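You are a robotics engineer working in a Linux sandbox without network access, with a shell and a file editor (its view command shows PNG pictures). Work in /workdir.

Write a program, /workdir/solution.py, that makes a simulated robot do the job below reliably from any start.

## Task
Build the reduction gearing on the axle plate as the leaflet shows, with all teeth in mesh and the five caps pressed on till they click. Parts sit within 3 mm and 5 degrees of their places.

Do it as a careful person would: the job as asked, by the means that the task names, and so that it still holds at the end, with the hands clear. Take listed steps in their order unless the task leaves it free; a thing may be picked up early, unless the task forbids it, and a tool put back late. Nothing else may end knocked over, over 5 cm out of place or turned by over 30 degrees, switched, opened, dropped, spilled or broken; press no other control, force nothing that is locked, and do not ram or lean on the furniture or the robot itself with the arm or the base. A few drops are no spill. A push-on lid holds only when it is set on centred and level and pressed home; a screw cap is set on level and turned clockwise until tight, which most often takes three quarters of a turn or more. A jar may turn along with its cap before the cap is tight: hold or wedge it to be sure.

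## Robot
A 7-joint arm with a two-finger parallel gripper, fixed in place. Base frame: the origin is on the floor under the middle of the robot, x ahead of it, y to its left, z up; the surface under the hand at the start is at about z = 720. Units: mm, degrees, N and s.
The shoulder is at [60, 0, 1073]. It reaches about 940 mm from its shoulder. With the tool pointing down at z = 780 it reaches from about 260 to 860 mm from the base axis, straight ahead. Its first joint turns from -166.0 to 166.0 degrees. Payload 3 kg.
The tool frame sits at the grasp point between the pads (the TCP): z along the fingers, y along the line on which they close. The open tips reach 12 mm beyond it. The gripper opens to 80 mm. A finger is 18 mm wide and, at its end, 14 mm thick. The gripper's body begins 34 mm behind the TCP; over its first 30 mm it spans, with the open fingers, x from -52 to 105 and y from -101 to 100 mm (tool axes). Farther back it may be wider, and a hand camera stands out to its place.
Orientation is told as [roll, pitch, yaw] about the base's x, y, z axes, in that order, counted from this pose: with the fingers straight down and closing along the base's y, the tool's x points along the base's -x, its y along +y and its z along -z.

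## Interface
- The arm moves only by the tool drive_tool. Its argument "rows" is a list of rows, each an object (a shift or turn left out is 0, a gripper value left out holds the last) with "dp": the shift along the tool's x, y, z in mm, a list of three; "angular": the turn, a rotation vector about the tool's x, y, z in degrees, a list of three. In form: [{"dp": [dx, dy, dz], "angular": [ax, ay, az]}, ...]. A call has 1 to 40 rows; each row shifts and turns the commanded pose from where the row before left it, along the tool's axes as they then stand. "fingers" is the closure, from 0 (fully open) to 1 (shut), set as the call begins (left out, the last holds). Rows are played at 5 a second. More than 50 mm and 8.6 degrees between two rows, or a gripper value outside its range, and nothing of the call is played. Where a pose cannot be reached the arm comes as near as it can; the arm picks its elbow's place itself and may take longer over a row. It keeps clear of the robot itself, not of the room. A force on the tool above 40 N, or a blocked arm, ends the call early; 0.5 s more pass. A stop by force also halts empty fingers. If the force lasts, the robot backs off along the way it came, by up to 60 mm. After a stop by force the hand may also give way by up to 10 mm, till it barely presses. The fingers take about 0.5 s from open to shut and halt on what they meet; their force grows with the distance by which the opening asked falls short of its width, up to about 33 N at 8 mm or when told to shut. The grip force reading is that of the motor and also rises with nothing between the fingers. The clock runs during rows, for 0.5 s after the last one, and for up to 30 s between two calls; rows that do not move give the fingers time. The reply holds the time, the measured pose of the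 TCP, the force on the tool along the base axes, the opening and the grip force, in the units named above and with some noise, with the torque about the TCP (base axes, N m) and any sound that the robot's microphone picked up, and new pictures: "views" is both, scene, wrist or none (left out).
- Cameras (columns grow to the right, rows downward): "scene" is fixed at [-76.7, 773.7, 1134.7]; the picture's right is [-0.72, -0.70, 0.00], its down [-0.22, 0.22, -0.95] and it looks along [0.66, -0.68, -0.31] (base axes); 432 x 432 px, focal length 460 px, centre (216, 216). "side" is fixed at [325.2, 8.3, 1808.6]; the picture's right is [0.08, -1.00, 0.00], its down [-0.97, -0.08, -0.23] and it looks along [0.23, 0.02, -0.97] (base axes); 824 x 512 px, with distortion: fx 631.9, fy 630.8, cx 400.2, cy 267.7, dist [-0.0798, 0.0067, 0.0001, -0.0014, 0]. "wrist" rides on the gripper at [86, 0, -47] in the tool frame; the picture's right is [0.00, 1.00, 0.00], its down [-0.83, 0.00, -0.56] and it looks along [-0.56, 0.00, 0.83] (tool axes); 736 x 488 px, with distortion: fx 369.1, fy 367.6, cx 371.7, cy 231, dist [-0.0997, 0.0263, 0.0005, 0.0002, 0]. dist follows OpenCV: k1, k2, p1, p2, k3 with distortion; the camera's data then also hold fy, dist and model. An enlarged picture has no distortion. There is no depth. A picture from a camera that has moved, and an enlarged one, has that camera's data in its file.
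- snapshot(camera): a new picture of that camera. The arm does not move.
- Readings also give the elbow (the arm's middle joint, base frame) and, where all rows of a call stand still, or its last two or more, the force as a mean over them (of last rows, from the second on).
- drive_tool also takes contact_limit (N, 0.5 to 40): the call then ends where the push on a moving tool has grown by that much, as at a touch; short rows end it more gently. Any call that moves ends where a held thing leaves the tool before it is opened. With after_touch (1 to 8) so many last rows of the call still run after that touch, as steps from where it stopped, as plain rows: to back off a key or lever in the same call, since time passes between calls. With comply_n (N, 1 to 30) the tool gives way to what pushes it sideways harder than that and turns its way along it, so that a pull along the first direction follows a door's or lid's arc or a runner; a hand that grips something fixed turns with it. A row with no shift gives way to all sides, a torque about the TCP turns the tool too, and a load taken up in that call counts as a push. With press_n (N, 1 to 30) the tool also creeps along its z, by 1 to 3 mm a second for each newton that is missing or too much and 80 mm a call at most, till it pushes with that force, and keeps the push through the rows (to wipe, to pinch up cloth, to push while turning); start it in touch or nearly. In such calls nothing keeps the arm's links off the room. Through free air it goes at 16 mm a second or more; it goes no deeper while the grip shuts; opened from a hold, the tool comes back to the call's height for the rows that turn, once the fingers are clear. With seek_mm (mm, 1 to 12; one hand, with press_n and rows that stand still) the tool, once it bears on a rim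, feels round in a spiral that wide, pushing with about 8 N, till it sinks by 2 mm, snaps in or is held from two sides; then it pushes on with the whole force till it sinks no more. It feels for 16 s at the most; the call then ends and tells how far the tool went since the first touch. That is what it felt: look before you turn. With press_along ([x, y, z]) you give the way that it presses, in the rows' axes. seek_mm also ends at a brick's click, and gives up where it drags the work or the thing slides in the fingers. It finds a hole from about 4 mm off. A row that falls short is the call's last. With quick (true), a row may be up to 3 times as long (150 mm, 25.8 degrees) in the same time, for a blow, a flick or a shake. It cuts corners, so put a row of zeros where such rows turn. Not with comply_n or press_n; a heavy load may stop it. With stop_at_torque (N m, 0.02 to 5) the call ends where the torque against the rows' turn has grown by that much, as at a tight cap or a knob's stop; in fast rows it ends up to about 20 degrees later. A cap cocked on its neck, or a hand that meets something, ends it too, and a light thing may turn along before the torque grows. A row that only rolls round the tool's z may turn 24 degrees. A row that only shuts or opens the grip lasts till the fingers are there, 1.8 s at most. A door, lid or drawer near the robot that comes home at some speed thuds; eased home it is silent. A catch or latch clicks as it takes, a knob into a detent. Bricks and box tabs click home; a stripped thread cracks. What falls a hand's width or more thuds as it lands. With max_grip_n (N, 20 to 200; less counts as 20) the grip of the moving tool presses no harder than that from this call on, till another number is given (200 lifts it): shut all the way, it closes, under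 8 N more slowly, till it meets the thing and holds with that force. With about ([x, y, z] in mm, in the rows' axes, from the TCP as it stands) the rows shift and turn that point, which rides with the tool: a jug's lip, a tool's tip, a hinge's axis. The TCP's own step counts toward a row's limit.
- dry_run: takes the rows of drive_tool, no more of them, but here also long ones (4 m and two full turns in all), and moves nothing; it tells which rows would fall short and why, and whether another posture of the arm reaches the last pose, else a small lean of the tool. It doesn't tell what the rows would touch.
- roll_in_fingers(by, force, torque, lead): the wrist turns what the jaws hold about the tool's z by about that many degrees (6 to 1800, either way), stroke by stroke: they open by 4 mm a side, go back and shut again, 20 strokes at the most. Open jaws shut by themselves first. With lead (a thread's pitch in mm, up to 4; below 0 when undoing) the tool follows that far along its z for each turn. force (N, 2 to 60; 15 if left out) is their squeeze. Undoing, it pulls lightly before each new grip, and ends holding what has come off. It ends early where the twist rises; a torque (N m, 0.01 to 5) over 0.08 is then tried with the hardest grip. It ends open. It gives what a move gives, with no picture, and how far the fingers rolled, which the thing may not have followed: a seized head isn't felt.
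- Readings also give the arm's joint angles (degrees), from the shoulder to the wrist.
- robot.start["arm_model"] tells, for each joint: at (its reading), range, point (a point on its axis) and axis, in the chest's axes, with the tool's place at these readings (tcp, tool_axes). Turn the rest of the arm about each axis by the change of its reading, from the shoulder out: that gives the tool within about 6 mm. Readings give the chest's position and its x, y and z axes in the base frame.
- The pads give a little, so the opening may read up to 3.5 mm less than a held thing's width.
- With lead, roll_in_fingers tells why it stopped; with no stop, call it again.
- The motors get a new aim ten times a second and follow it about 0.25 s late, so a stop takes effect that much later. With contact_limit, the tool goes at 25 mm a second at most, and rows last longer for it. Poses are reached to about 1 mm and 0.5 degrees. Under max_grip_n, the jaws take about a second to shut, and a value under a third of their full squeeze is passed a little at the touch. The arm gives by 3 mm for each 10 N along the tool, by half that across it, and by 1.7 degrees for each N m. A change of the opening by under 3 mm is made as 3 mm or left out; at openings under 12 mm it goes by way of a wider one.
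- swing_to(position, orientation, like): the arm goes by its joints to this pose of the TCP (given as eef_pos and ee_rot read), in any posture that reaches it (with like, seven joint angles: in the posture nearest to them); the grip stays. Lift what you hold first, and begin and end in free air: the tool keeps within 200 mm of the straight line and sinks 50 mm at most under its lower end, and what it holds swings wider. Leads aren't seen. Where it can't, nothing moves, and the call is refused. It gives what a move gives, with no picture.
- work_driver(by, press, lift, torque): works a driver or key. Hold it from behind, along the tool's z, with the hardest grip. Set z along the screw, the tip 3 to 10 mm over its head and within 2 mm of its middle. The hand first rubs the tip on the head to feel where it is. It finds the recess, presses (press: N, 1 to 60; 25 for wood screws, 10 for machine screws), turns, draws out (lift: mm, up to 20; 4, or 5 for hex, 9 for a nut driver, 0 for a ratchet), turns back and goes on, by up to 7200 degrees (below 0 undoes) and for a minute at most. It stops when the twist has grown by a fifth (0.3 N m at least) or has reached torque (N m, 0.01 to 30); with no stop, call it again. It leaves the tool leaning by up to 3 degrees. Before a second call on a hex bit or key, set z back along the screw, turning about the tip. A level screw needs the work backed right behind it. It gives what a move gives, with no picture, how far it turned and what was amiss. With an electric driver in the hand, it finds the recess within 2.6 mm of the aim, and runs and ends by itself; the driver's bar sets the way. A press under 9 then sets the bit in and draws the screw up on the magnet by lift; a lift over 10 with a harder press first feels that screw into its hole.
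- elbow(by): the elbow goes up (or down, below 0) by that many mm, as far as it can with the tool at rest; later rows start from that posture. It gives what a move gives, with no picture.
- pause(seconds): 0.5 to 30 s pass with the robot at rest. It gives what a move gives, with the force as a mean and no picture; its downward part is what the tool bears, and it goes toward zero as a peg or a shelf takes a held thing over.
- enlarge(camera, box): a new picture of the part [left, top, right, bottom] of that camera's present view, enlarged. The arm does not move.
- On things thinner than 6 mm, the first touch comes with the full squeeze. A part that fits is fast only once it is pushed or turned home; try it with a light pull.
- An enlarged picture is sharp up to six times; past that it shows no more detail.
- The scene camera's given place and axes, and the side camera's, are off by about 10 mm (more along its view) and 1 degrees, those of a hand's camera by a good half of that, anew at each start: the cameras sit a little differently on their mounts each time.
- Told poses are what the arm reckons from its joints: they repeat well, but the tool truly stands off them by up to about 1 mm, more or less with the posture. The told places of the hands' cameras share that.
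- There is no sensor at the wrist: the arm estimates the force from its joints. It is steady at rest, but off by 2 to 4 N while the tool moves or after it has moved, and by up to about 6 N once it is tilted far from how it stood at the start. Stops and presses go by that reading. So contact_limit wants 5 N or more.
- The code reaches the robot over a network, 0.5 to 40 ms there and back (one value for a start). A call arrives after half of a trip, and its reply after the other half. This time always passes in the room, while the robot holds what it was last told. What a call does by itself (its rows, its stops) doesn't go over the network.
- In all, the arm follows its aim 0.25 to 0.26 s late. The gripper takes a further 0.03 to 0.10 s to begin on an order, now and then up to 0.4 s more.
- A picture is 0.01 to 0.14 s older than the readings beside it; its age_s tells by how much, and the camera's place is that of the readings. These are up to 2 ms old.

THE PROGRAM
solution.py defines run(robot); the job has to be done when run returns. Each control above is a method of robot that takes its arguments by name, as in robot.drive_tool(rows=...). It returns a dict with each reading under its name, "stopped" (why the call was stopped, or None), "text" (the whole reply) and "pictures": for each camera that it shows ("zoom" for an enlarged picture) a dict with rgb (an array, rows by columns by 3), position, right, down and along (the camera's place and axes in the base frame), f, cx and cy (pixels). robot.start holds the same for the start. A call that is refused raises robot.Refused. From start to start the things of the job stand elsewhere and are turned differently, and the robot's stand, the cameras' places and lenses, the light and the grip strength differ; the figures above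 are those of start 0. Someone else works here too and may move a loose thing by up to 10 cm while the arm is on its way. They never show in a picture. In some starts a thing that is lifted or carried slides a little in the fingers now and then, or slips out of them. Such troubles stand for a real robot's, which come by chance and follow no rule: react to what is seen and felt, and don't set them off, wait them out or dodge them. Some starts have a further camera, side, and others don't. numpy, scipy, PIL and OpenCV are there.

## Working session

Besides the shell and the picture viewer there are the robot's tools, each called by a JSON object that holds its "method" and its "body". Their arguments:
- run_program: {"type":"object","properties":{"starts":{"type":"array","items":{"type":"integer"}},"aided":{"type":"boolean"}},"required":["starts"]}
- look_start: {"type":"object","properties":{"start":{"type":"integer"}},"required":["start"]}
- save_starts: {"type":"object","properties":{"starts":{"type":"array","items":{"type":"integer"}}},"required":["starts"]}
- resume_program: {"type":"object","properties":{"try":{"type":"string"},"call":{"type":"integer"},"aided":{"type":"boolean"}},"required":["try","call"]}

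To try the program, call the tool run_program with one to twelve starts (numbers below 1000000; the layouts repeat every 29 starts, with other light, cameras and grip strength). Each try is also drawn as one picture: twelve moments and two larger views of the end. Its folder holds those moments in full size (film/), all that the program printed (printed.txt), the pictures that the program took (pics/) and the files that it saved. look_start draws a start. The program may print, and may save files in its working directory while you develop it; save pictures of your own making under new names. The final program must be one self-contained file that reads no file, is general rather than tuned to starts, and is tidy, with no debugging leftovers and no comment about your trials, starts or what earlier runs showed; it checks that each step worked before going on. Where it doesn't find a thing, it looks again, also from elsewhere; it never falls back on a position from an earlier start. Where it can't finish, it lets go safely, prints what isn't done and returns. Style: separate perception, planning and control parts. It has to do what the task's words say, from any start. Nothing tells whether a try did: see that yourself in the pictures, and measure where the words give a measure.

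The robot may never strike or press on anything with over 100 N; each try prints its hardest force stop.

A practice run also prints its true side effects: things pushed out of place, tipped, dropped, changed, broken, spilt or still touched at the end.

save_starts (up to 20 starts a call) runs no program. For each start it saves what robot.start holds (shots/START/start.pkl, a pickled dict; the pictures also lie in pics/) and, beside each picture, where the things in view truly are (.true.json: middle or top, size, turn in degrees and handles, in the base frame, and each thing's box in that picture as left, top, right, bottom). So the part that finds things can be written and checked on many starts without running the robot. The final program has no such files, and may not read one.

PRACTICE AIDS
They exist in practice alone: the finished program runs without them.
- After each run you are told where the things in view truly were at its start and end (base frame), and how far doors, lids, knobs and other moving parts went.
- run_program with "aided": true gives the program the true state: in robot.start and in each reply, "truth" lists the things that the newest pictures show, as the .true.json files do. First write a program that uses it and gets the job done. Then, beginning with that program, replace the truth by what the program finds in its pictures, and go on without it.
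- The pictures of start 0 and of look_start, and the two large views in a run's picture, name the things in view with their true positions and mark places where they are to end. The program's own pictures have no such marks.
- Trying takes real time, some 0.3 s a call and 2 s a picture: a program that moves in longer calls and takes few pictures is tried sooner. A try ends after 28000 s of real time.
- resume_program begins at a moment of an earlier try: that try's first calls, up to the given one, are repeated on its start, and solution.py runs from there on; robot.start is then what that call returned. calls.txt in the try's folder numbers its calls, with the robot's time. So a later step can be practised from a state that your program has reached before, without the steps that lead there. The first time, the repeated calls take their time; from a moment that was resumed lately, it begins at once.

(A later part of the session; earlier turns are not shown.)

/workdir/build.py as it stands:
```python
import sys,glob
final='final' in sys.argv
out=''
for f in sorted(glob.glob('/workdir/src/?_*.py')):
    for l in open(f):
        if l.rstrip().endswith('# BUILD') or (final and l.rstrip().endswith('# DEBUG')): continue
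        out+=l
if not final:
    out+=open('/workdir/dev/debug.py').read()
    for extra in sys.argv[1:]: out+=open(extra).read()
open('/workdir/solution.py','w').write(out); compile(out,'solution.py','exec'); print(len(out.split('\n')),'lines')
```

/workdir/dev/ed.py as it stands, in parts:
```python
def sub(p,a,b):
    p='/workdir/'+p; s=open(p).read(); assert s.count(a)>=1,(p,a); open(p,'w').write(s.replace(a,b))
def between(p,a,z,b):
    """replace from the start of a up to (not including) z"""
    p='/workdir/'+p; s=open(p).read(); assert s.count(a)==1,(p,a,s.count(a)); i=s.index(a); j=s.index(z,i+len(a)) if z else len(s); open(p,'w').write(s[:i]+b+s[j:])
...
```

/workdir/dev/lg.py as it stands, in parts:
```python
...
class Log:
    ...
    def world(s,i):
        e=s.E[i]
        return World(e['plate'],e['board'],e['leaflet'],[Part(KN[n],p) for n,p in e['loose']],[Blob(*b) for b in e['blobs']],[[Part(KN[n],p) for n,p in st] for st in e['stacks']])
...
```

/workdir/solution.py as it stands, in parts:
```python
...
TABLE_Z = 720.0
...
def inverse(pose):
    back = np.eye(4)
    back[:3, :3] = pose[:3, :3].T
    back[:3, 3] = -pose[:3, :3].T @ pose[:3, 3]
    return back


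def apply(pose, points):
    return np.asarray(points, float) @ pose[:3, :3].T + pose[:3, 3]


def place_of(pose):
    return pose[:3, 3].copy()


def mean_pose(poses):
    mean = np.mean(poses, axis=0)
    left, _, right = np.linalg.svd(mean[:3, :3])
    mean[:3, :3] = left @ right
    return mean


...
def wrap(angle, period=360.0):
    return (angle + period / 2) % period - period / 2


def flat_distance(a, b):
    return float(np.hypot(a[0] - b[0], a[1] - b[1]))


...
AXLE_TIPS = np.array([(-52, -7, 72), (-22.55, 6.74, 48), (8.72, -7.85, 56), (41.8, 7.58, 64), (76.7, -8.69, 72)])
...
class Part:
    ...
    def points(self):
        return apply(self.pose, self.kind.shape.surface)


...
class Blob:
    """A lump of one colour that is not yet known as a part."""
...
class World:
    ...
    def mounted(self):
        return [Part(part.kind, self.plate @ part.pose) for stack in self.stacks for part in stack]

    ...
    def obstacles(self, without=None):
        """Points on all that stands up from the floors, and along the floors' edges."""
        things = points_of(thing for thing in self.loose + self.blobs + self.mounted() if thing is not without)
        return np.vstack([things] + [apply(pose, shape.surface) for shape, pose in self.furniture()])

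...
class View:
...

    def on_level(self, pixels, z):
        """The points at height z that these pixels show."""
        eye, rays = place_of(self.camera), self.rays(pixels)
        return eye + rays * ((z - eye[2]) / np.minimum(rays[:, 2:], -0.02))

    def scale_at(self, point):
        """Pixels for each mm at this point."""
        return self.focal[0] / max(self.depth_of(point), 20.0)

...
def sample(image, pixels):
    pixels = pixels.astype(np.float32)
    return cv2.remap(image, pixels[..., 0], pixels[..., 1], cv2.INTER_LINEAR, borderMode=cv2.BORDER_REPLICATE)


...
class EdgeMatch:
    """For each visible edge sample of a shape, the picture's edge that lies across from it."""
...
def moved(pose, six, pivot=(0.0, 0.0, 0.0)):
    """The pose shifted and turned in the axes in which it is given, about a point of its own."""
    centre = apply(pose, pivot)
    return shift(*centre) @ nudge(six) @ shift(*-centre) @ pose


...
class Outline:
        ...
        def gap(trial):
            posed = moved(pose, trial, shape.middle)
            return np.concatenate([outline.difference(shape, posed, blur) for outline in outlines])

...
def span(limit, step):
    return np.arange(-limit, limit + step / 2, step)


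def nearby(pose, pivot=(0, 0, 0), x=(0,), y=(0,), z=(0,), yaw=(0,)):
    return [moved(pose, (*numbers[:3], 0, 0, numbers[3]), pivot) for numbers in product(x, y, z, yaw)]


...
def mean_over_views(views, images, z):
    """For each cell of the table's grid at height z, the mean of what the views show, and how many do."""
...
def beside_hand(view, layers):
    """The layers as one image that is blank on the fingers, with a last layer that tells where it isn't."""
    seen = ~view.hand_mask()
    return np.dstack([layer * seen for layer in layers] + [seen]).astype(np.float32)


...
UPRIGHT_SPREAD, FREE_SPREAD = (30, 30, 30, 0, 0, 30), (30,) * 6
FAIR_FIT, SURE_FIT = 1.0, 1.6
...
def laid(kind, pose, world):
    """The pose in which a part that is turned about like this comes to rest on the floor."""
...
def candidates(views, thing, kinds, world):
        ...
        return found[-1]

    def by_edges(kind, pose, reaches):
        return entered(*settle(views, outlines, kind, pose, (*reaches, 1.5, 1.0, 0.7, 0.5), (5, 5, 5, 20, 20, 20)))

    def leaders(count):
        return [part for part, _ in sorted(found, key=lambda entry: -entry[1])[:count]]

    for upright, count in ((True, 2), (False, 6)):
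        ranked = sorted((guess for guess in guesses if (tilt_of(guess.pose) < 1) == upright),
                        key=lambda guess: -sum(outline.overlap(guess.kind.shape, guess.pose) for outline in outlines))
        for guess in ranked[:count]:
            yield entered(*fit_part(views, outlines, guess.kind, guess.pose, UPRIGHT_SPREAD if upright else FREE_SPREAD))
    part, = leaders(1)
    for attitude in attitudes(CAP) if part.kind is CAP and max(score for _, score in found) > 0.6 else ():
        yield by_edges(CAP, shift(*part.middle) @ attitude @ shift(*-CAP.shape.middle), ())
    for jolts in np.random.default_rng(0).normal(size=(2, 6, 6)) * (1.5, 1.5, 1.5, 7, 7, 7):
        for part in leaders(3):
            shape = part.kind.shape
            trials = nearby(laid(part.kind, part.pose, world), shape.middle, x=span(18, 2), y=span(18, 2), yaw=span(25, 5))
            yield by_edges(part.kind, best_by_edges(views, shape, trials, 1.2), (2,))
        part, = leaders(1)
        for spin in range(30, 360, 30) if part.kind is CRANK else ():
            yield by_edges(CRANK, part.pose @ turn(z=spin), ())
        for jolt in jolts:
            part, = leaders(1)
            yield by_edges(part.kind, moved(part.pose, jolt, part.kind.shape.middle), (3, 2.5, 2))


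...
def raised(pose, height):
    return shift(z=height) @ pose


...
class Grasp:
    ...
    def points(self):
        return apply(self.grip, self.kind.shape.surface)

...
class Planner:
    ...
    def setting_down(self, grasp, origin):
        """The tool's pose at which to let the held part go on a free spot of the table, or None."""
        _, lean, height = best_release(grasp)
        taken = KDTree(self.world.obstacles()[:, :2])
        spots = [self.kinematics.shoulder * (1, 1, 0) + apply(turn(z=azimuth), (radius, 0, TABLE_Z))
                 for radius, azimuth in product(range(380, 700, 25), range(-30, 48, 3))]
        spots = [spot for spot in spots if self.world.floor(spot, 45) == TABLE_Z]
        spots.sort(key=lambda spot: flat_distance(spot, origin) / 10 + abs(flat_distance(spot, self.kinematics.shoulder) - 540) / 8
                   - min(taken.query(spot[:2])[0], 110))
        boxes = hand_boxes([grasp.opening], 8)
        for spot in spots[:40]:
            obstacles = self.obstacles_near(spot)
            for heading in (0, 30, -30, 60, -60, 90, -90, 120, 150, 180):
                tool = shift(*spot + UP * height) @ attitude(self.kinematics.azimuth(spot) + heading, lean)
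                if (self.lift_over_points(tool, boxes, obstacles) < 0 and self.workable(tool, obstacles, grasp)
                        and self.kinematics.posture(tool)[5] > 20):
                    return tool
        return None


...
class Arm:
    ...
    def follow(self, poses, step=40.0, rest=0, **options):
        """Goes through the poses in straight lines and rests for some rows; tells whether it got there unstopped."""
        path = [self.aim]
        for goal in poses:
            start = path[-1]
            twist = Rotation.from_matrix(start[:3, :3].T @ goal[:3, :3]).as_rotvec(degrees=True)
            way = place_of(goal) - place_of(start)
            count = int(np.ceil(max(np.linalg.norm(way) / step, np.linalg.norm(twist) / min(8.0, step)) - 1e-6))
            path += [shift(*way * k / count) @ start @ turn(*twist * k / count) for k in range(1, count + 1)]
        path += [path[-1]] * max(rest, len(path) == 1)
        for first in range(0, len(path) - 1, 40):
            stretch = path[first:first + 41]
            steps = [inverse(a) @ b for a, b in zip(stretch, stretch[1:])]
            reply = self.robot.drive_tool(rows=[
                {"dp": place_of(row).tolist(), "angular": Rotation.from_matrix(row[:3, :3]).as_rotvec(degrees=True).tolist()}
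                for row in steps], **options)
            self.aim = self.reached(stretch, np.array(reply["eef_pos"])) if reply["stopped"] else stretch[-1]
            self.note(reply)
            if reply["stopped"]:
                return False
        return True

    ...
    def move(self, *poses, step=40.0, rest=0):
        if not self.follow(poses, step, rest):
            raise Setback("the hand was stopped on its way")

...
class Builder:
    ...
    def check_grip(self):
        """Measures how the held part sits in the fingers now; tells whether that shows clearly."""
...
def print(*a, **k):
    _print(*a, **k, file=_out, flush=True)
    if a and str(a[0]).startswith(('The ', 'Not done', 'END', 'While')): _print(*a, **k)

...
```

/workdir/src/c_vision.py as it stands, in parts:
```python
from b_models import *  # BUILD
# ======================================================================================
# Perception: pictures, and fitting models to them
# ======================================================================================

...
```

```bash
cd /workdir && sed -n 1,260p src/g_job.py
```

```text
from f_control import *  # BUILD


# ======================================================================================
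# The job
# ======================================================================================


class Scout:
    """Takes the camera round and keeps the model of the world up to date."""

    def __init__(self, arm, planner, world):
        self.arm, self.planner, self.world = arm, planner, world
        self.surveys, self.stale = 0, True

    def postures(self, goal):
        """The arm's joint angles now and at this pose."""
        angles = self.planner.kinematics.posture(goal)
        if angles is None:
            raise Setback("a pose is out of reach")
        return self.arm.angles, angles

    def travel(self, goal):
        """Takes the hand over everything to a pose at travelling height."""
        arm = self.arm
        arm.move(self.planner.drawn_out(arm.aim, arm.held), step=25 if arm.held is None else 12)
        postures = self.postures(goal)
        arm.move(*self.planner.high_route(arm.aim, goal, postures, arm.held), step=40 if arm.held is None else 12)
        arm.swing(goal, postures[1])

    def carry(self, goal):
        """Takes the held part to over a pose: low and slowly, if the way is known and the hand about upright."""
        arm = self.arm
        if self.stale or min(tilt_of(arm.aim), tilt_of(goal)) < 143:
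            self.travel(self.planner.above(goal, arm.held))
        else:
            arm.move(*self.planner.low_route(arm.aim, goal, self.postures(goal), arm.held), step=14, rest=1)
            arm.realign()

    def clear_view(self):
        self.arm.move(self.planner.drawn_out(self.arm.aim), step=15)
        self.arm.open_to(FULL_OPENING)

    def look_round(self):
        offset = (0, 7, -7)[self.surveys % 3]
        self.surveys += 1
        views = []
        for pose in self.planner.survey_poses(offset):
            self.travel(pose)
            views.append(self.arm.snapshot())
        return views

    def map_table(self, views):
        world = self.world
        leaflet, plate, board = find_leaflet(views), find_plate(views), find_board(views)
        if leaflet is not None:
            world.leaflet = leaflet
        if board is not None:
            world.board = board
        if plate is not None and (world.plate is None or np.abs(apply(plate, AXLE_TIPS) - apply(world.plate, AXLE_TIPS)).max() > 8):
            if any(world.stacks) and abs(wrap(yaw_of(plate) - yaw_of(world.plate))) > 90:
                plate = plate @ turn(z=180)
            world.plate = plate
        if world.plate is None:
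            raise Setback("the axle plate isn't seen")
        world.blobs = find_blobs(views, world)

    def calibrate(self):
        """Learns where the camera truly sits from the first gear that allows it."""
        gears = [blob for blob in self.world.blobs if blob.tint != "black" and len(blob.points) > 150]
        gears.sort(key=lambda blob: abs(np.hypot(*blob.middle[:2]) - 650) + 300 * (blob.tint == "yellow")
                   + 100 * (self.world.floor(blob.middle, 30) - TABLE_Z))
        for blob in gears[:4]:
            views, point = [], np.r_[blob.middle[:2], TABLE_Z + 7]
            for pose in self.planner.calibration_poses(point):
                self.travel(pose)
                views.append(self.arm.zoom(point, 115))
            if calibrate(views, Blob(blob.tint, point[None]), self.world):
                return
        raise Setback("no gear shows well enough to calibrate the camera on")

    def survey(self, wanted):
        """Looks over the whole table, then closely at the plate and at lumps till the wanted kinds are found."""
        arm, world = self.arm, self.world
        self.clear_view()
        views = self.look_round()
        if not arm.lens.calibrated:
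            arm.lens.learn_white(views[4:])
            self.map_table(views)
            self.calibrate()
            world.plate = None
        self.map_table(views)
        close_views = self.inspect_plate()
        world.blobs = find_blobs(views, world)
        world.loose = [part for part in world.loose if borne_out(part, world.blobs)]
        world.blobs = unexplained(world.blobs, world.loose)
        self.inspect_blobs(wanted, 0.8)
        if self.missing(wanted):
            self.search_plate(wanted, close_views)
            world.blobs = find_blobs(views, world, world.loose)
            self.inspect_blobs(wanted, 0.8)
            self.inspect_blobs(wanted, np.inf)
        world.blobs = []
        self.inspect_plate()
        self.stale = False

    def missing(self, wanted):
        return [kind for kind in KINDS if wanted.count(kind) > sum(part.kind is kind for part in self.world.loose)]

    def inspect_blobs(self, wanted, misfit):
        """Inspects the lumps that have the colour and, within the misfit, the size of a missing part."""
        for blob in sorted(self.world.blobs, key=lambda blob: -len(blob.points)):
            size = len(blob.points)
            kinds = [kind for kind in self.missing(wanted) if kind.tint == blob.tint and size > 150 * bool(kind.teeth)]
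            if blob in self.world.blobs and any(abs(np.log(size / kind.lump)) < misfit for kind in kinds):
                self.inspect(blob, kinds)

    def look_at(self, thing, earlier, height):
        pose = self.planner.next_look(thing, earlier)
        if pose is None:
            return []
        self.travel(pose)
        return [self.arm.zoom(thing.middle, height)]

    def inspect(self, blob, kinds):
        """Looks at a lump from several sides, and puts the part that it is into the world."""
        world, views, part, score = self.world, [], None, 0.0
        height = 100 if any(kind.teeth for kind in kinds) else 75
        for enough in (np.inf, 1.35, FAIR_FIT):
            views += self.look_at(blob, views, height)
            if len(views) > 1:
                part, score = identify(views, blob, kinds, world)
            if score > enough:
                break
        print("inspect", blob.tint, len(blob.points), blob.middle.round(), len(views), part and (part.kind.name, part.middle.round(1), round(part.pose[2, 3], 1), round(tilt_of(part.pose))), round(score, 2))  # DEBUG
        if score > FAIR_FIT and all(np.linalg.norm(part.middle - other.middle) > 6 for other in world.loose + world.mounted()):
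            part.pose = resting(part, world)
            world.loose.append(part)
            world.blobs = unexplained(world.blobs, [part])
        world.blobs = [other for other in world.blobs if other is not blob]

    def look_at_plate(self, earlier=()):
        views, axles = list(earlier), Blob("steel", apply(self.world.plate, AXLES.surface))
        for _ in range(3):
            views += self.look_at(axles, views, 170)
        return views

    def search_plate(self, wanted, views):
        """Seeks the small parts that are missing on the plate, among what is mounted there."""
        def lost():
            return [kind for kind in self.missing(wanted) if not kind.teeth]

        self.world.blobs = []
        if lost() and self.surveys > 1:
            views = self.look_at_plate(views)
            for tint in sorted({kind.tint for kind in lost()}):
                for spot in spots_on_plate(views, tint, self.world):
                    kinds = [kind for kind in lost() if kind.tint == tint]
                    if kinds:
                        self.inspect(spot, kinds)

    def inspect_plate(self):
        """Measures where the plate is from three sides; gives the views."""
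        world, views = self.world, self.look_at_plate()
        pose, support = track_plate(views, world, 2, 8.0)
        print("plate", pose[:3, 3].round(1), round(yaw_of(pose), 2), round(support, 2))  # DEBUG
        if support < 0.3:
            raise Setback("the axle plate doesn't show clearly")
        world.plate = pose
        return views


class Builder:
    """Does the leaflet's steps one by one, and checks each."""

    ATTEMPTS = 18

    def __init__(self, robot):
        self.arm, self.world = Arm(robot), World()
        self.planner = Planner(Kinematics(robot.start), self.world, self.arm.lens)
        self.scout = Scout(self.arm, self.planner, self.world)
        self.steps = list(STEPS)
        self.failures = []

    def build(self):
        while self.steps and self.persist(self.attempt, *self.steps[0]):
            self.steps.pop(0)
        if (CRANK, 0) not in self.steps and not self.persist(self.check_crank, CRANK, 0):
            print("Not done: turning the crank as in the leaflet.")
        self.withdraw()
        for kind, axle in self.steps:
            print(f"Not done: the {kind.name} on axle {axle + 1}.")

    def persist(self, action, kind, axle):
        """Repeats an action, with a new look after each setback, till it reports success; tells whether it did."""
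        self.failures = []
        for _ in range(self.ATTEMPTS):
            print("STEP", kind.name, axle)  # DEBUG
            try:
                if action(kind, axle):
                    return True
            except (Setback, self.arm.robot.Refused, ValueError, cv2.error) as setback:
                isinstance(setback, Setback) or print(traceback.format_exc())  # DEBUG
                print(f"The {kind.name} for axle {axle + 1}: {setback}; looking again.")
                self.scout.stale = True
        return False

    def attempt(self, kind, axle):
        """Mounts a part of this kind, or brings one into a better place; tells whether it is mounted."""
        world = self.world
        if self.arm.held is not None:
            self.set_down()
        if self.scout.stale or not any(part.kind is kind for part in world.loose):
            self.scout.survey([step[0] for step in self.steps])
        seat = world.plate @ world.seat(kind, axle)
        parts = sorted((part for part in world.loose if part.kind is kind),
                       key=lambda part: np.linalg.norm(place_of(part.pose) - place_of(seat)))
        if not parts:
            raise Setback("none is seen")
        if flat_distance(place_of(parts[0].pose), place_of(seat)) < 2 and abs(parts[0].pose[2, 3] - seat[2, 3]) < 3.5:
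            world.loose.remove(parts[0])
            self.complete(kind, axle, inverse(world.plate) @ parts[0].pose)
            return True
        parts = [part for part in parts if world.on_plate(part)] or parts
        return self.fetch(sorted(parts, key=lambda part: np.hypot(*part.middle[:2])), axle)

    def fetch(self, parts, axle):
        """Mounts the first of the parts that allows it, or else makes one easier to get; tells which it did."""
        for part in parts + self.planner.neighbours(parts):
            grasp = self.planner.grasp(part, axle if part in parts else None, self.failed_on(part))
            if grasp is not None:
                self.pick(part, grasp)
                if grasp.direct:
                    self.mount(axle)
                else:
                    self.set_down()
                return grasp.direct
            if self.world.on_plate(part) and self.push(part):
                return False
        if not any(self.push(part) for part in parts):
            raise Setback("the hand can't get at it")
        return False

    def failed_on(self, part):
        """The poses of the hand that have failed on this part where it lies."""
        return [tool for place, tool in self.failures if np.linalg.norm(place - part.middle) < 4]

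    def approach(self, part, pose, opening):
        self.failures.append((part.middle, pose))
        self.scout.travel(self.planner.above(pose))
        self.arm.open_to(opening)
        if not self.arm.feel_towards(pose, step=5):
            raise Setback("something is in the way above it")

    def push(self, part):
        """Pushes the part out of a tight place with one finger; tells whether there was a way to."""
        arm, ends = self.arm, self.planner.push(part, self.failed_on(part))
        if ends is None:
            return False
        start, end = ends
```

```bash
cd /workdir && sed -n 261,500p src/g_job.py
```

```text
        print("  push", part.middle.round(), (place_of(end) - place_of(start)).round(), round(180 - tilt_of(start)))  # DEBUG
        self.world.loose.remove(part)
        self.scout.stale = True
        self.approach(part, start @ shift(z=-APPROACH), FULL_OPENING)
        if arm.feel_towards(start):
            arm.feel_towards(end)
            print("   at", (place_of(arm.tool) - place_of(end)).round(1))  # DEBUG
            arm.move(start, step=4)
        arm.move(start @ shift(z=-APPROACH), step=8)
        return True

    def pick(self, part, grasp):
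        """Takes hold of the part after a last look at it."""
        arm, world = self.arm, self.world
        tool, found_again = part.pose @ inverse(grasp.grip), bool(self.failed_on(part))
        out = way_out(tool, grasp.slanted) * APPROACH
        world.loose.remove(part)
        self.approach(part, shift(*out) @ tool, grasp.opening)
        seen, score = track_loose(arm.zoom(part.middle, 2 * part.kind.shape.radius + 30), part, world)
        print("  pregrasp", (seen.middle - part.middle).round(2), round(wrap(yaw_of(seen.pose) - yaw_of(part.pose)), 1), round(score, 2))  # DEBUG
        if score > 0.8:
            part = seen
        elif not (found_again or grasp.slanted):
            raise Setback("it doesn't show where it was")
        tool = part.pose @ inverse(grasp.grip)
        arm.move(shift(*out * 0.8) @ tool)
        try:
            self.close_on(part, grasp, tool)
        finally:
            if grasp.slanted:
                arm.move(shift(*out) @ tool, step=6)
        self.failures.pop()

    def close_on(self, part, grasp, tool):
        arm = self.arm
        arm.feel_towards(tool, step=4 if grasp.direct else 2.5)
        if np.linalg.norm(place_of(arm.tool) - place_of(tool)) > 2.5:
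            raise Setback("the fingers don't get round it")
        grip = inverse(arm.tool) @ part.pose
        arm.shut()
        print("  grip", arm.opening, (place_of(grip) - place_of(grasp.grip)).round(2))  # DEBUG
        if not -3.5 < arm.opening - grasp.waist.width < 1.5:
            arm.open_to(grasp.opening)
            raise Setback("the fingers didn't close on it")
        arm.held = replace(grasp, grip=shift(*(place_of(grip) - place_of(grasp.grip)) * (1, 0, 1)) @ grasp.grip)

    def set_down(self):
        """Puts the held part on a free spot of the table and looks how it stands there."""
        arm, grasp = self.arm, self.arm.held
        origin = place_of(arm.tool)
        for _ in range(3):
            tool, planned = self.planner.setting_down(grasp, origin), grasp.points
            if tool is None:
                raise Setback("there is no free spot to set it down")
            print("  set down", place_of(tool).round(), np.round(best_release(grasp), 1), round(tilt_of(tool @ grasp.grip)), (apply(tool, grasp.points)[:, 2].min() - 720).round(1))  # DEBUG
            self.scout.carry(tool)
            if not self.check_grip() or np.abs(grasp.points - planned).max() < 2.5:
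                break
        if arm.feel_towards(raised(tool, 4), step=4):
            arm.feel_towards(tool, step=1)
        print("   at", (place_of(arm.tool) - place_of(tool)).round(1))  # DEBUG
        blob = Blob(grasp.kind.tint, apply(arm.tool, grasp.points))
        arm.open_to(grasp.waist.width + 6)
        arm.open_to(min(grasp.waist.width + 24, FULL_OPENING))
        arm.move(self.planner.above(arm.aim), step=15)
        arm.open_to(FULL_OPENING)
        self.scout.inspect(blob, [grasp.kind])

    def check_grip(self):
        """Measures how the held part sits in the fingers now; tells whether that shows clearly."""
        arm, held = self.arm, self.arm.held
        view = arm.zoom(apply(arm.tool @ held.grip, held.kind.shape.middle), 2 * held.kind.shape.radius + 20)
        grip, support = track_held(view, held.kind, held.grip, self.world)
        print("  held", (place_of(grip) - place_of(held.grip)).round(2), Rotation.from_matrix(grip[:3, :3] @ held.grip[:3, :3].T).as_rotvec(degrees=True).round(1), round(support, 2), arm.opening)  # DEBUG
        if support > 0.5:
            held.grip = grip
        return support > 0.5

    def check_upright_grip(self):
        held = self.arm.held
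        if not self.check_grip() or tilt_of(held.grip) < 176 or pad_contact(held.waist, held.grip) < 0.5:
            raise Setback("it has shifted in the fingers")

    def check_plate(self, axle):
        """Measures where the plate is from the hand's present place over this axle; gives the view."""
        arm, world = self.arm, self.world
        view = arm.zoom(apply(world.plate, AXLE_TIPS[axle] - UP * 18), 115)
        screens = [] if arm.held is None else [(arm.held.kind.shape, arm.tool @ arm.held.grip)]
        pose, support = track_plate([view], world, axle, 2.0, screens)
        print("  plate", (apply(pose, AXLE_TIPS[axle]) - apply(world.plate, AXLE_TIPS[axle])).round(2), round(pose[2, 3], 1), round(yaw_of(pose), 2), round(support, 2))  # DEBUG
        if support < 0.3:
            raise Setback("the plate is no longer where it was")
        world.plate = pose
        return view

    def mount(self, axle):
        arm, world, grasp = self.arm, self.world, self.arm.held
        home = self.planner.mounting(grasp, axle)
        if home is None:
            raise Setback("the hand has no room at the axle")
        self.thread(axle, home)
        if grasp.kind is CRANK:
            self.point_crank(axle)
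        released = inverse(world.plate) @ arm.tool @ grasp.grip
        arm.open_to(grasp.waist.width + 9)
        arm.move(raised(arm.aim, world.plate[2, 3] + AXLE_TIPS[axle, 2] + 32 - arm.aim[2, 3]), step=15)
        arm.open_to(50)
        home = world.seat(grasp.kind, axle) @ turn(z=yaw_of(released))
        pose, support = track_seated(self.check_plate(axle), grasp.kind, home, world)
        print("  seated", (place_of(pose) - place_of(home)).round(2), round(wrap(yaw_of(pose) - yaw_of(home)), 1), round(support, 2))  # DEBUG
        if support < 0.3 or abs(pose[2, 3] - home[2, 3]) > 3.5:
            raise Setback("it doesn't show on its seat")
        self.complete(grasp.kind, axle, pose)

    def complete(self, kind, axle, pose):
        """Presses a cap home, and enters the part as mounted."""
        if kind is CAP:
            self.press_cap(axle)
        self.world.stacks[axle].append(Part(kind, self.world.seat(kind, axle) @ turn(z=yaw_of(pose))))

    def thread(self, axle, home):
        """Brings the held part down its axle to its home, aiming anew where it catches on the tip or on teeth."""
        arm, world, held = self.arm, self.world, self.arm.held
        tip = AXLE_TIPS[axle, 2] - home[2, 3]

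        def tool_at(height):
            return world.plate @ shift(*aside, height) @ home @ turn(z=spin) @ inverse(held.grip)

        def height_now():
            return (inverse(world.plate) @ arm.tool @ held.grip)[2, 3] - home[2, 3]

        offsets = ((0, 0), (1.2, 0), (-1.2, 0), (0, 1.2), (0, -1.2), (2.3, 0), (-2.3, 0), *product((1.3, -1.3), repeat=2))
        asides = iter(offsets @ (home @ inverse(held.grip))[:2, :2].T)
        spins = iter(np.array([0, 1, -1, 2, -2, 3, -3, 4, 0]) * 45 / max(held.kind.teeth, 1))
        aside, spin, height = next(asides), next(spins), np.inf
        self.scout.carry(tool_at(tip + 14))
        while aside is not None and spin is not None:
            if height > tip - 3:
                arm.feel_towards(tool_at(tip + 14), step=5)
                self.check_upright_grip()
                self.check_plate(axle)
                arm.move(tool_at(tip + 10), step=10)
                arm.realign()
                arm.move(tool_at(tip + 6))
            else:
                arm.move(raised(arm.aim, 2.0), tool_at(height + 2.0), step=2)
            lowest = self.planner.lowest_on_axle(tool_at(-1.0), held, axle)
            enough = max(4.0, lowest[2, 3] - tool_at(0)[2, 3] + 2.0)
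            arm.feel_towards(lowest, step=2.5)
            print("  down", (place_of(arm.tool) - place_of(lowest)).round(1), round(height_now(), 1), round(enough, 1), arm.force, arm.opening)  # DEBUG
            if height_now() > enough:
                self.check_upright_grip()
            height = height_now()
            if height <= enough:
                return
            if height > tip - 3 or not held.kind.teeth:
                aside, height = next(asides, None), np.inf
            else:
                spin = next(spins, None)
        raise Setback("it doesn't go down its axle")

    def point_crank(self, axle):
        """Turns the crank, and the gears with it, till it points away from them as in the leaflet."""
        arm, world = self.arm, self.world
        arm.move(raised(arm.aim, 1.2))
        for _ in range(3):
            self.check_grip()
            hub, angle = apply(world.plate, AXLE_TIPS[axle]), wrap(yaw_of(world.plate) - yaw_of(arm.tool @ arm.held.grip))
            print("  crank", round(angle, 1))  # DEBUG
            if abs(angle) < 0.7:
                break
            arm.move(shift(*hub) @ turn(z=angle) @ shift(*-hub) @ arm.aim, step=2)

    def press_cap(self, axle):
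        """Presses on the cap with shut fingers till it clicks."""
        arm, world = self.arm, self.world
        fingertips = Grasp(CAP, Waist(0, 0, 0), shift(z=PAD_TIP + CAP.height) @ TOOL_DOWN, 0)
        tip = apply(world.plate, AXLE_TIPS[axle])
        if flat_distance(place_of(arm.tool), tip) > 5:
            home = self.planner.mounting(fingertips, axle)
            if home is None:
                raise Setback("the hand has no room to press it")
            self.scout.travel(self.planner.above(world.plate @ home @ inverse(fingertips.grip)))
        arm.shut()
        pressed = shift(*tip + UP * (CAP.height - CAP_DEPTH + PAD_TIP)) @ attitude(yaw_of(arm.aim))
        arm.feel_towards(raised(pressed, 6), step=4)
        clicks, idle = self.clicks(), arm.force.copy()
        arm.feel_towards(raised(pressed, -1))
        touch = arm.tool[2, 3]
        while self.clicks() == clicks and arm.force[2] - idle[2] < 32 and touch - arm.aim[2, 3] < 20:
            if not arm.follow([shift(*(arm.force - idle)[:2] * 0.1, -1.2) @ arm.aim], rest=1):
                break
        print("  press", round(touch - pressed[2, 3], 1), round(arm.tool[2, 3] - pressed[2, 3], 1), arm.force, self.clicks() - clicks, self.clicks())  # DEBUG
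        arm.move(raised(pressed, 0), raised(pressed, 15), step=6)
        if self.clicks() <= sum(part.kind is CAP for part in world.mounted()):
            raise Setback("it didn't click")

    def clicks(self):
        return sum("snap" in sound or "click" in sound for sound in self.arm.sounds)

    def check_crank(self, kind, axle):
        """Tells whether the mounted crank still points as in the leaflet, and turns it back if it doesn't."""
        arm, world = self.arm, self.world
        arm.open_to(36)
        self.scout.clear_view()
        crank = next(part for part in world.stacks[axle] if part.kind is kind)
        crank.pose = track_spin(self.scout.inspect_plate(), crank, world)
        angle, home = wrap(yaw_of(crank.pose)), world.plate @ shift(*place_of(crank.pose))
        print("  crank check", round(angle, 1))  # DEBUG
        if abs(angle) < 2:
            return True
        tool = self.planner.crank_hold(world.plate @ crank.pose)
        if tool is None:
            raise Setback("the hand can't get at it")
        self.approach(crank, tool, 36)
        arm.shut()
        arm.move(home @ turn(z=-angle) @ inverse(home) @ tool, step=2)
        arm.open_to(36)
        return False

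    def withdraw(self):
        """Lets go safely and takes the hand clear."""
        arm = self.arm
        if arm.held is not None:
            with suppress(Setback):
                self.set_down()
        if arm.held is not None:
            with suppress(Setback):
                arm.feel_towards(raised(arm.aim, TABLE_Z - arm.aim[2, 3]))
                arm.open_to(arm.held.opening)
        arm.follow([raised(self.planner.above(arm.aim), 60)], step=25)
        arm.open_to(FULL_OPENING)


def run(robot):
    Builder(robot).build()
```

```bash
cd /workdir && python build.py final && awk 'length>120 {print FILENAME": "FNR": "length": "$0}' src/?_*.py | grep -v "# DEBUG" | cut -c1-220; cat dev/ed.py; ls; df -h . | tail -1
```

```text
2268 lines
src/a_geometry.py: 199: 121:         volumes = [cv2.contourArea(prism.outline.astype(np.float32)) * (prism.high - prism.low) for prism in self.prisms]
src/c_vision.py: 207: 122:             contrast = np.linalg.norm(sample(view.relief, pixels + across) - sample(view.relief, pixels - across), axis=2)
src/c_vision.py: 260: 124:         matches = [EdgeMatch(view, shape, back @ moved(pose, six, shape.middle), reach) for view, back in zip(views, backs)]
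src/c_vision.py: 342: 122:         step = np.linalg.solve(slopes.T @ slopes + np.diag(stiffness + 1e-3), slopes.T @ gap(six) + stiffness * six[free])
src/d_finding.py: 26: 125:     pairs = [best for best, other in cv2.BFMatcher().knnMatch(marks_a, marks_b, k=2) if best.distance < 0.8 * other.distance]
src/d_finding.py: 76: 121:     level = mean_over_views(views, [beside_hand(view, [likeness(view)]) for view in views], TABLE_Z + size[2])[0][..., 0]
src/d_finding.py: 141: 123:         blobs += [Blob(tint, points[labels == label]) for label in np.flatnonzero((sizes >= 12) & (sizes < 6000)) if label]
src/d_finding.py: 278: 121:             yield entered(*fit_part(views, outlines, guess.kind, guess.pose, UPRIGHT_SPREAD if upright else FREE_SPREAD))
src/d_finding.py: 285: 123:             trials = nearby(laid(part.kind, part.pose, world), shape.middle, x=span(18, 2), y=span(18, 2), yaw=span(25, 5))
src/e_planning.py: 145: 121:     cost = np.where(unsteady < 0.93, 14 * unsteady ** 2, on_its_side) + drop * (0.3 + 0.08 * drop) + 0.01 * np.abs(leans)
src/e_planning.py: 433: 131:         spots.sort(key=lambda spot: flat_distance(spot, origin) / 10 + abs(flat_distance(spot, self.kinematics.shoulder) - 540) / 8
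src/f_control.py: 50: 125:                 {"dp": place_of(row).tolist(), "angular": Rotation.from_matrix(row[:3, :3]).as_rotvec(degrees=True).tolist()}
src/f_control.py: 82: 129:             reply = self.robot.swing_to(position=place_of(pose).tolist(), orientation=orientation.tolist(), like=angles.tolist())
src/g_job.py: 60: 132:         if plate is not None and (world.plate is None or np.abs(apply(plate, AXLE_TIPS) - apply(world.plate, AXLE_TIPS)).max() > 8):
src/g_job.py: 136: 127:         if score > FAIR_FIT and all(np.linalg.norm(part.middle - other.middle) > 6 for other in world.loose + world.mounted()):
src/g_job.py: 392: 122:         offsets = ((0, 0), (1.2, 0), (-1.2, 0), (0, 1.2), (0, -1.2), (2.3, 0), (-2.3, 0), *product((1.3, -1.3), repeat=2))
src/g_job.py: 428: 122:             hub, angle = apply(world.plate, AXLE_TIPS[axle]), wrap(yaw_of(world.plate) - yaw_of(arm.tool @ arm.held.grip))
def sub(p,a,b):
    p='/workdir/'+p; s=open(p).read(); assert s.count(a)>=1,(p,a); open(p,'w').write(s.replace(a,b))
def between(p,a,z,b):
    """replace from the start of a up to (not including) z"""
    p='/workdir/'+p; s=open(p).read(); assert s.count(a)==1,(p,a,s.count(a)); i=s.index(a); j=s.index(z,i+len(a)) if z else len(s); open(p,'w').write(s[:i]+b+s[j:])
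A,B,C,D,P,F,G=['src/'+n for n in ('a_geometry.py','b_models.py','c_vision.py','d_finding.py','e_planning.py','f_control.py','g_job.py')]
build.py
dev
mont.py
pics
runs
shots
solution.py
src
start0
tab.py
tab2.py
/dev/vda        252G  7.7G   74G  10% /
```

```bash
cd /workdir && cat > dev/unused.py <<'E'
import ast,collections,re
src=open('/workdir/solution.py').read(); t=ast.parse(src)
words=collections.Counter()
for n in ast.walk(t):
    if isinstance(n,ast.Name) and isinstance(n.ctx,ast.Load): words[n.id]+=1
    if isinstance(n,ast.Attribute) and isinstance(n.ctx,ast.Load): words[n.attr]+=1
for n in ast.walk(t):
    if isinstance(n,(ast.FunctionDef,ast.ClassDef)) and not words[n.name] and not n.name.startswith('__'): print('unused def',n.name,n.lineno)
    if isinstance(n,ast.Name) and isinstance(n.ctx,ast.Store) and not words[n.id] and n.id!='_': print('unused name',n.id,n.lineno)
    if isinstance(n,ast.Attribute) and isinstance(n.ctx,ast.Store) and not words[n.attr]: print('unused attr',n.attr,n.lineno)
    if isinstance(n,(ast.Import,ast.ImportFrom)):
        for a in n.names:
            if not words[a.asname or a.name]: print('unused import',a.name)
    if isinstance(n,ast.FunctionDef):
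        loads={m.id for m in ast.walk(n) if isinstance(m,ast.Name) and isinstance(m.ctx,ast.Load)}
        for m in ast.walk(n):
            if isinstance(m,ast.Name) and isinstance(m.ctx,ast.Store) and m.id not in loads and m.id!='_': print('unused local',n.name,m.id,m.lineno)
        for a in n.args.args:
            if a.arg not in loads and a.arg!='self': print('unused arg',n.name,a.arg)
import builtins
defined={n.id for n in ast.walk(t) if isinstance(n,ast.Name) and isinstance(n.ctx,ast.Store)}|{n.name for n in ast.walk(t) if isinstance(n,(ast.FunctionDef,ast.ClassDef,ast.ExceptHandler))}|{n.arg for n in ast.walk(t) if isinstance(n,ast.arg)}|{a.asname or a.name for n in ast.walk(t) if isinstance(n,(ast.Import,ast.ImportFrom)) for a in n.names}|set(dir(builtins))
for n in ast.walk(t):
    if isinstance(n,ast.Name) and n.id not in defined: print('undefined',n.id,n.lineno)
E
python dev/unused.py; grep -n "print(\|traceback" solution.py
```

```text
unused def run 2266
unused def on_level 526
1975:            print("Not done: turning the crank as in the leaflet.")
1978:            print(f"Not done: the {kind.name} on axle {axle + 1}.")
1988:                print(f"The {kind.name} for axle {axle + 1}: {setback}; looking again.")
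```

```bash
cd /workdir && cp -r src /tmp/src_before_tidy && cat > /tmp/e.py <<'E'
import sys; sys.path.insert(0,'/workdir/dev')
from ed import *
sub(A,'''        volumes = [cv2.contourArea(prism.outline.astype(np.float32)) * (prism.high - prism.low) for prism in self.prisms]
''','''        volumes = [cv2.contourArea(prism.outline.astype(np.float32)) * (prism.high - prism.low)
                   for prism in self.prisms]
''')
sub(C,'''            contrast = np.linalg.norm(sample(view.relief, pixels + across) - sample(view.relief, pixels - across), axis=2)
''','''            step = sample(view.relief, pixels + across) - sample(view.relief, pixels - across)
            contrast = np.linalg.norm(step, axis=2)
''')
sub(C,'''        matches = [EdgeMatch(view, shape, back @ moved(pose, six, shape.middle), reach) for view, back in zip(views, backs)]
''','''        matches = [EdgeMatch(view, shape, back @ moved(pose, six, shape.middle), reach)
                   for view, back in zip(views, backs)]
''')
sub(C,'''        step = np.linalg.solve(slopes.T @ slopes + np.diag(stiffness + 1e-3), slopes.T @ gap(six) + stiffness * six[free])
''','''        step = np.linalg.solve(slopes.T @ slopes + np.diag(stiffness + 1e-3),
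                               slopes.T @ gap(six) + stiffness * six[free])
''')
between(C,'    def on_level(self','    def scale_at','')
sub(D,'''    pairs = [best for best, other in cv2.BFMatcher().knnMatch(marks_a, marks_b, k=2) if best.distance < 0.8 * other.distance]
''','''    pairs = [best for best, other in cv2.BFMatcher().knnMatch(marks_a, marks_b, k=2)
             if best.distance < 0.8 * other.distance]
''')
sub(D,'''    level = mean_over_views(views, [beside_hand(view, [likeness(view)]) for view in views], TABLE_Z + size[2])[0][..., 0]
''','''    images = [beside_hand(view, [likeness(view)]) for view in views]
    level = mean_over_views(views, images, TABLE_Z + size[2])[0][..., 0]
''')
sub(D,'''        blobs += [Blob(tint, points[labels == label]) for label in np.flatnonzero((sizes >= 12) & (sizes < 6000)) if label]
''','''        blobs += [Blob(tint, points[labels == label]) for label, size in enumerate(sizes) if label and 12 <= size < 6000]
'''.replace("for label, size in enumerate(sizes) if label and 12 <= size < 6000]","for label in range(1, len(sizes)) if 12 <= sizes[label] < 6000]"))
sub(D,'''    for upright, count in ((True, 2), (False, 6)):
''','''    for upright, spread, count in ((True, UPRIGHT_SPREAD, 2), (False, FREE_SPREAD, 6)):
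''')
sub(D,'guess.kind, guess.pose, UPRIGHT_SPREAD if upright else FREE_SPREAD))','guess.kind, guess.pose, spread))')
sub(D,'''            shape = part.kind.shape
            trials = nearby(laid(part.kind, part.pose, world), shape.middle, x=span(18, 2), y=span(18, 2), yaw=span(25, 5))
''','''            shape, at_rest = part.kind.shape, laid(part.kind, part.pose, world)
            trials = nearby(at_rest, shape.middle, x=span(18, 2), y=span(18, 2), yaw=span(25, 5))
''')
sub(P,'''    cost = np.where(unsteady < 0.93, 14 * unsteady ** 2, on_its_side) + drop * (0.3 + 0.08 * drop) + 0.01 * np.abs(leans)
''','''    cost = np.where(unsteady < 0.93, 14 * unsteady ** 2, on_its_side)
    cost += drop * (0.3 + 0.08 * drop) + 0.01 * np.abs(leans)
''')
sub(P,'''        taken = KDTree(self.world.obstacles()[:, :2])
        spots = [self.kinematics.shoulder * (1, 1, 0) + apply''','''        taken, shoulder = KDTree(self.world.obstacles()[:, :2]), self.kinematics.shoulder
        spots = [shoulder * (1, 1, 0) + apply''')
sub(P,'abs(flat_distance(spot, self.kinematics.shoulder) - 540)','abs(flat_distance(spot, shoulder) - 540)')
sub(A,'''def mean_pose(poses):''','''def turn_of(pose):
    """The rotation vector of a pose, in degrees."""
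    return Rotation.from_matrix(pose[:3, :3]).as_rotvec(degrees=True)


def mean_pose(poses):''')
sub(F,'''            twist = Rotation.from_matrix(start[:3, :3].T @ goal[:3, :3]).as_rotvec(degrees=True)
            way = place_of(goal) - place_of(start)
''','''            way, twist = place_of(goal) - place_of(start), turn_of(inverse(start) @ goal)
''')
between(F,'            reply = self.robot.drive_tool(rows=[','            self.aim = self.reached','''            rows = [{"dp": place_of(row).tolist(), "angular": turn_of(row).tolist()} for row in steps]
            reply = self.robot.drive_tool(rows=rows, **options)
''')
sub(F,'''orientation=orientation.tolist(), like=angles.tolist())''','''orientation=orientation.tolist(),
                                        like=angles.tolist())''')
sub(G,'''        if plate is not None and (world.plate is None or np.abs(apply(plate, AXLE_TIPS) - apply(world.plate, AXLE_TIPS)).max() > 8):
''','''        if plate is not None and (world.plate is None or np.abs(apply(plate - world.plate, AXLE_TIPS)).max() > 8):
''')
sub(G,'''        if score > FAIR_FIT and all(np.linalg.norm(part.middle - other.middle) > 6 for other in world.loose + world.mounted()):
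''','''        known = world.loose + world.mounted()
        if score > FAIR_FIT and all(np.linalg.norm(part.middle - other.middle) > 6 for other in known):
''')
sub(G,'''        offsets = ((0, 0), (1.2, 0), (-1.2, 0), (0, 1.2), (0, -1.2), (2.3, 0), (-2.3, 0), *product((1.3, -1.3), repeat=2))
        asides = iter(offsets @''','''        asides = iter(self.AIM_OFFSETS @''')
sub(G,'''    ATTEMPTS = 18
''','''    ATTEMPTS = 18
    AIM_OFFSETS = np.array([(0, 0), (1.2, 0), (-1.2, 0), (0, 1.2), (0, -1.2), (2.3, 0), (-2.3, 0),
                            *product((1.3, -1.3), repeat=2)])
''')
sub(G,'''        arm.move(raised(arm.aim, 1.2))
        for _ in range(3):
            self.check_grip()
            hub, angle = apply(world.plate, AXLE_TIPS[axle]), wrap(''','''        hub = apply(world.plate, AXLE_TIPS[axle])
        arm.move(raised(arm.aim, 1.2))
        for _ in range(3):
            self.check_grip()
            angle = wrap(''')
sub(C,'''from b_models import *  # BUILD
# ====''','''from b_models import *  # BUILD


# ====''')
E
python /tmp/e.py && python build.py final && awk 'length>120 {print FNR": "length}' solution.py; python dev/unused.py; grep -n "on_level" dev/*.py | head -3; cat -s solution.py | wc -l; python - <<'E'
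import re
s=open('/workdir/solution.py').read()
print([s[:m.start()].count('\n') for m in re.finditer(r'\n{4,}',s)], [s[:m.start()].count('\n') for m in re.finditer(r'[^\n]\n\n?(def|class) ',s) if not s[:m.start()+1].split('\n')[-1].startswith('@')])
E
```

```text
2279 lines
unused def run 2277
2170
[] []
```

```bash
cd /workdir && cat dev/lg.py; ls runs | tail -30; free -m; nproc
```

```text
import sys,pickle,time,os,glob; sys.path.insert(0,'/workdir/src')
from g_job import *
np.set_printoptions(suppress=True, linewidth=200, legacy='1.25')
KN={k.name:k for k in KINDS}
class Log:
    def __init__(s,run):
        s.dir=glob.glob('/workdir/runs/*%s'%run)[0]; d=pickle.load(open(s.dir+'/log.pkl','rb')); s.E=d['views']; s.start=d['start']
    def view(s,i):
        e=s.E[i]; pic=dict(e['pic']); pic['rgb']=cv2.imread(s.dir+'/v/'+pic['rgb']) if isinstance(pic['rgb'],str) else cv2.imdecode(pic['rgb'],1)
        lens=Lens(pic,e['tool']); lens.mount=e['mount']; lens.white=e['white']; lens.calibrated=not np.allclose(e['mount'],s.E[0]['mount']); lens.doubt=2.0 if lens.calibrated else 12.
        v=View(pic,e['tool'],e['w'],lens,e['enlarged']); v.e=e; return v
    def views(s,idx):
        V=[s.view(i) for i in idx]
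        for v in V: v.lens=V[-1].lens
        return V
    def world(s,i):
        e=s.E[i]
        return World(e['plate'],e['board'],e['leaflet'],[Part(KN[n],p) for n,p in e['loose']],[Blob(*b) for b in e['blobs']],[[Part(KN[n],p) for n,p in st] for st in e['stacks']])
def draw(v,items,gain=1.0):
    im=(255*(v.rgb/255.)**(1/gain)).astype(np.uint8).copy()
    for (shape,pose),c in zip(items,[(0,255,0),(255,0,255),(0,255,255),(255,255,0)]*9):
        seen=inverse(v.camera)@pose; ed=visible_edges(v,shape,seen)
        for p in v.pixels(apply(seen,ed[:,:3])): cv2.circle(im,(int(p[0]*16),int(p[1]*16)),18,c,-1,cv2.LINE_AA,4)
    return im
def sheet(ims,cols=3,w=480,name='a'):
    ims=[cv2.resize(i,(w,w*2//3),interpolation=cv2.INTER_AREA) for i in ims]
    while len(ims)%cols: ims.append(ims[0]*0)
    cv2.imwrite('/workdir/pics/%s.png'%name,np.vstack([np.hstack(ims[i:i+cols]) for i in range(0,len(ims),cols)])[...,::-1])
018_start7
019_start10
019_start11
019_start12
019_start14
019_start2
019_start3
019_start5
019_start6
019_start7
019_start9
020_start29
020_start30
020_start32
020_start33
020_start35
020_start37
020_start39
020_start40
020_start42
021_start0
022_start35
023_start58
023_start59
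023_start60
023_start61
023_start62
023_start66
023_start69
024_start61
               total        used        free      shared  buff/cache   available
Mem:            3984         369        3473          13         385        3615
Swap:              0           0           0
2
```

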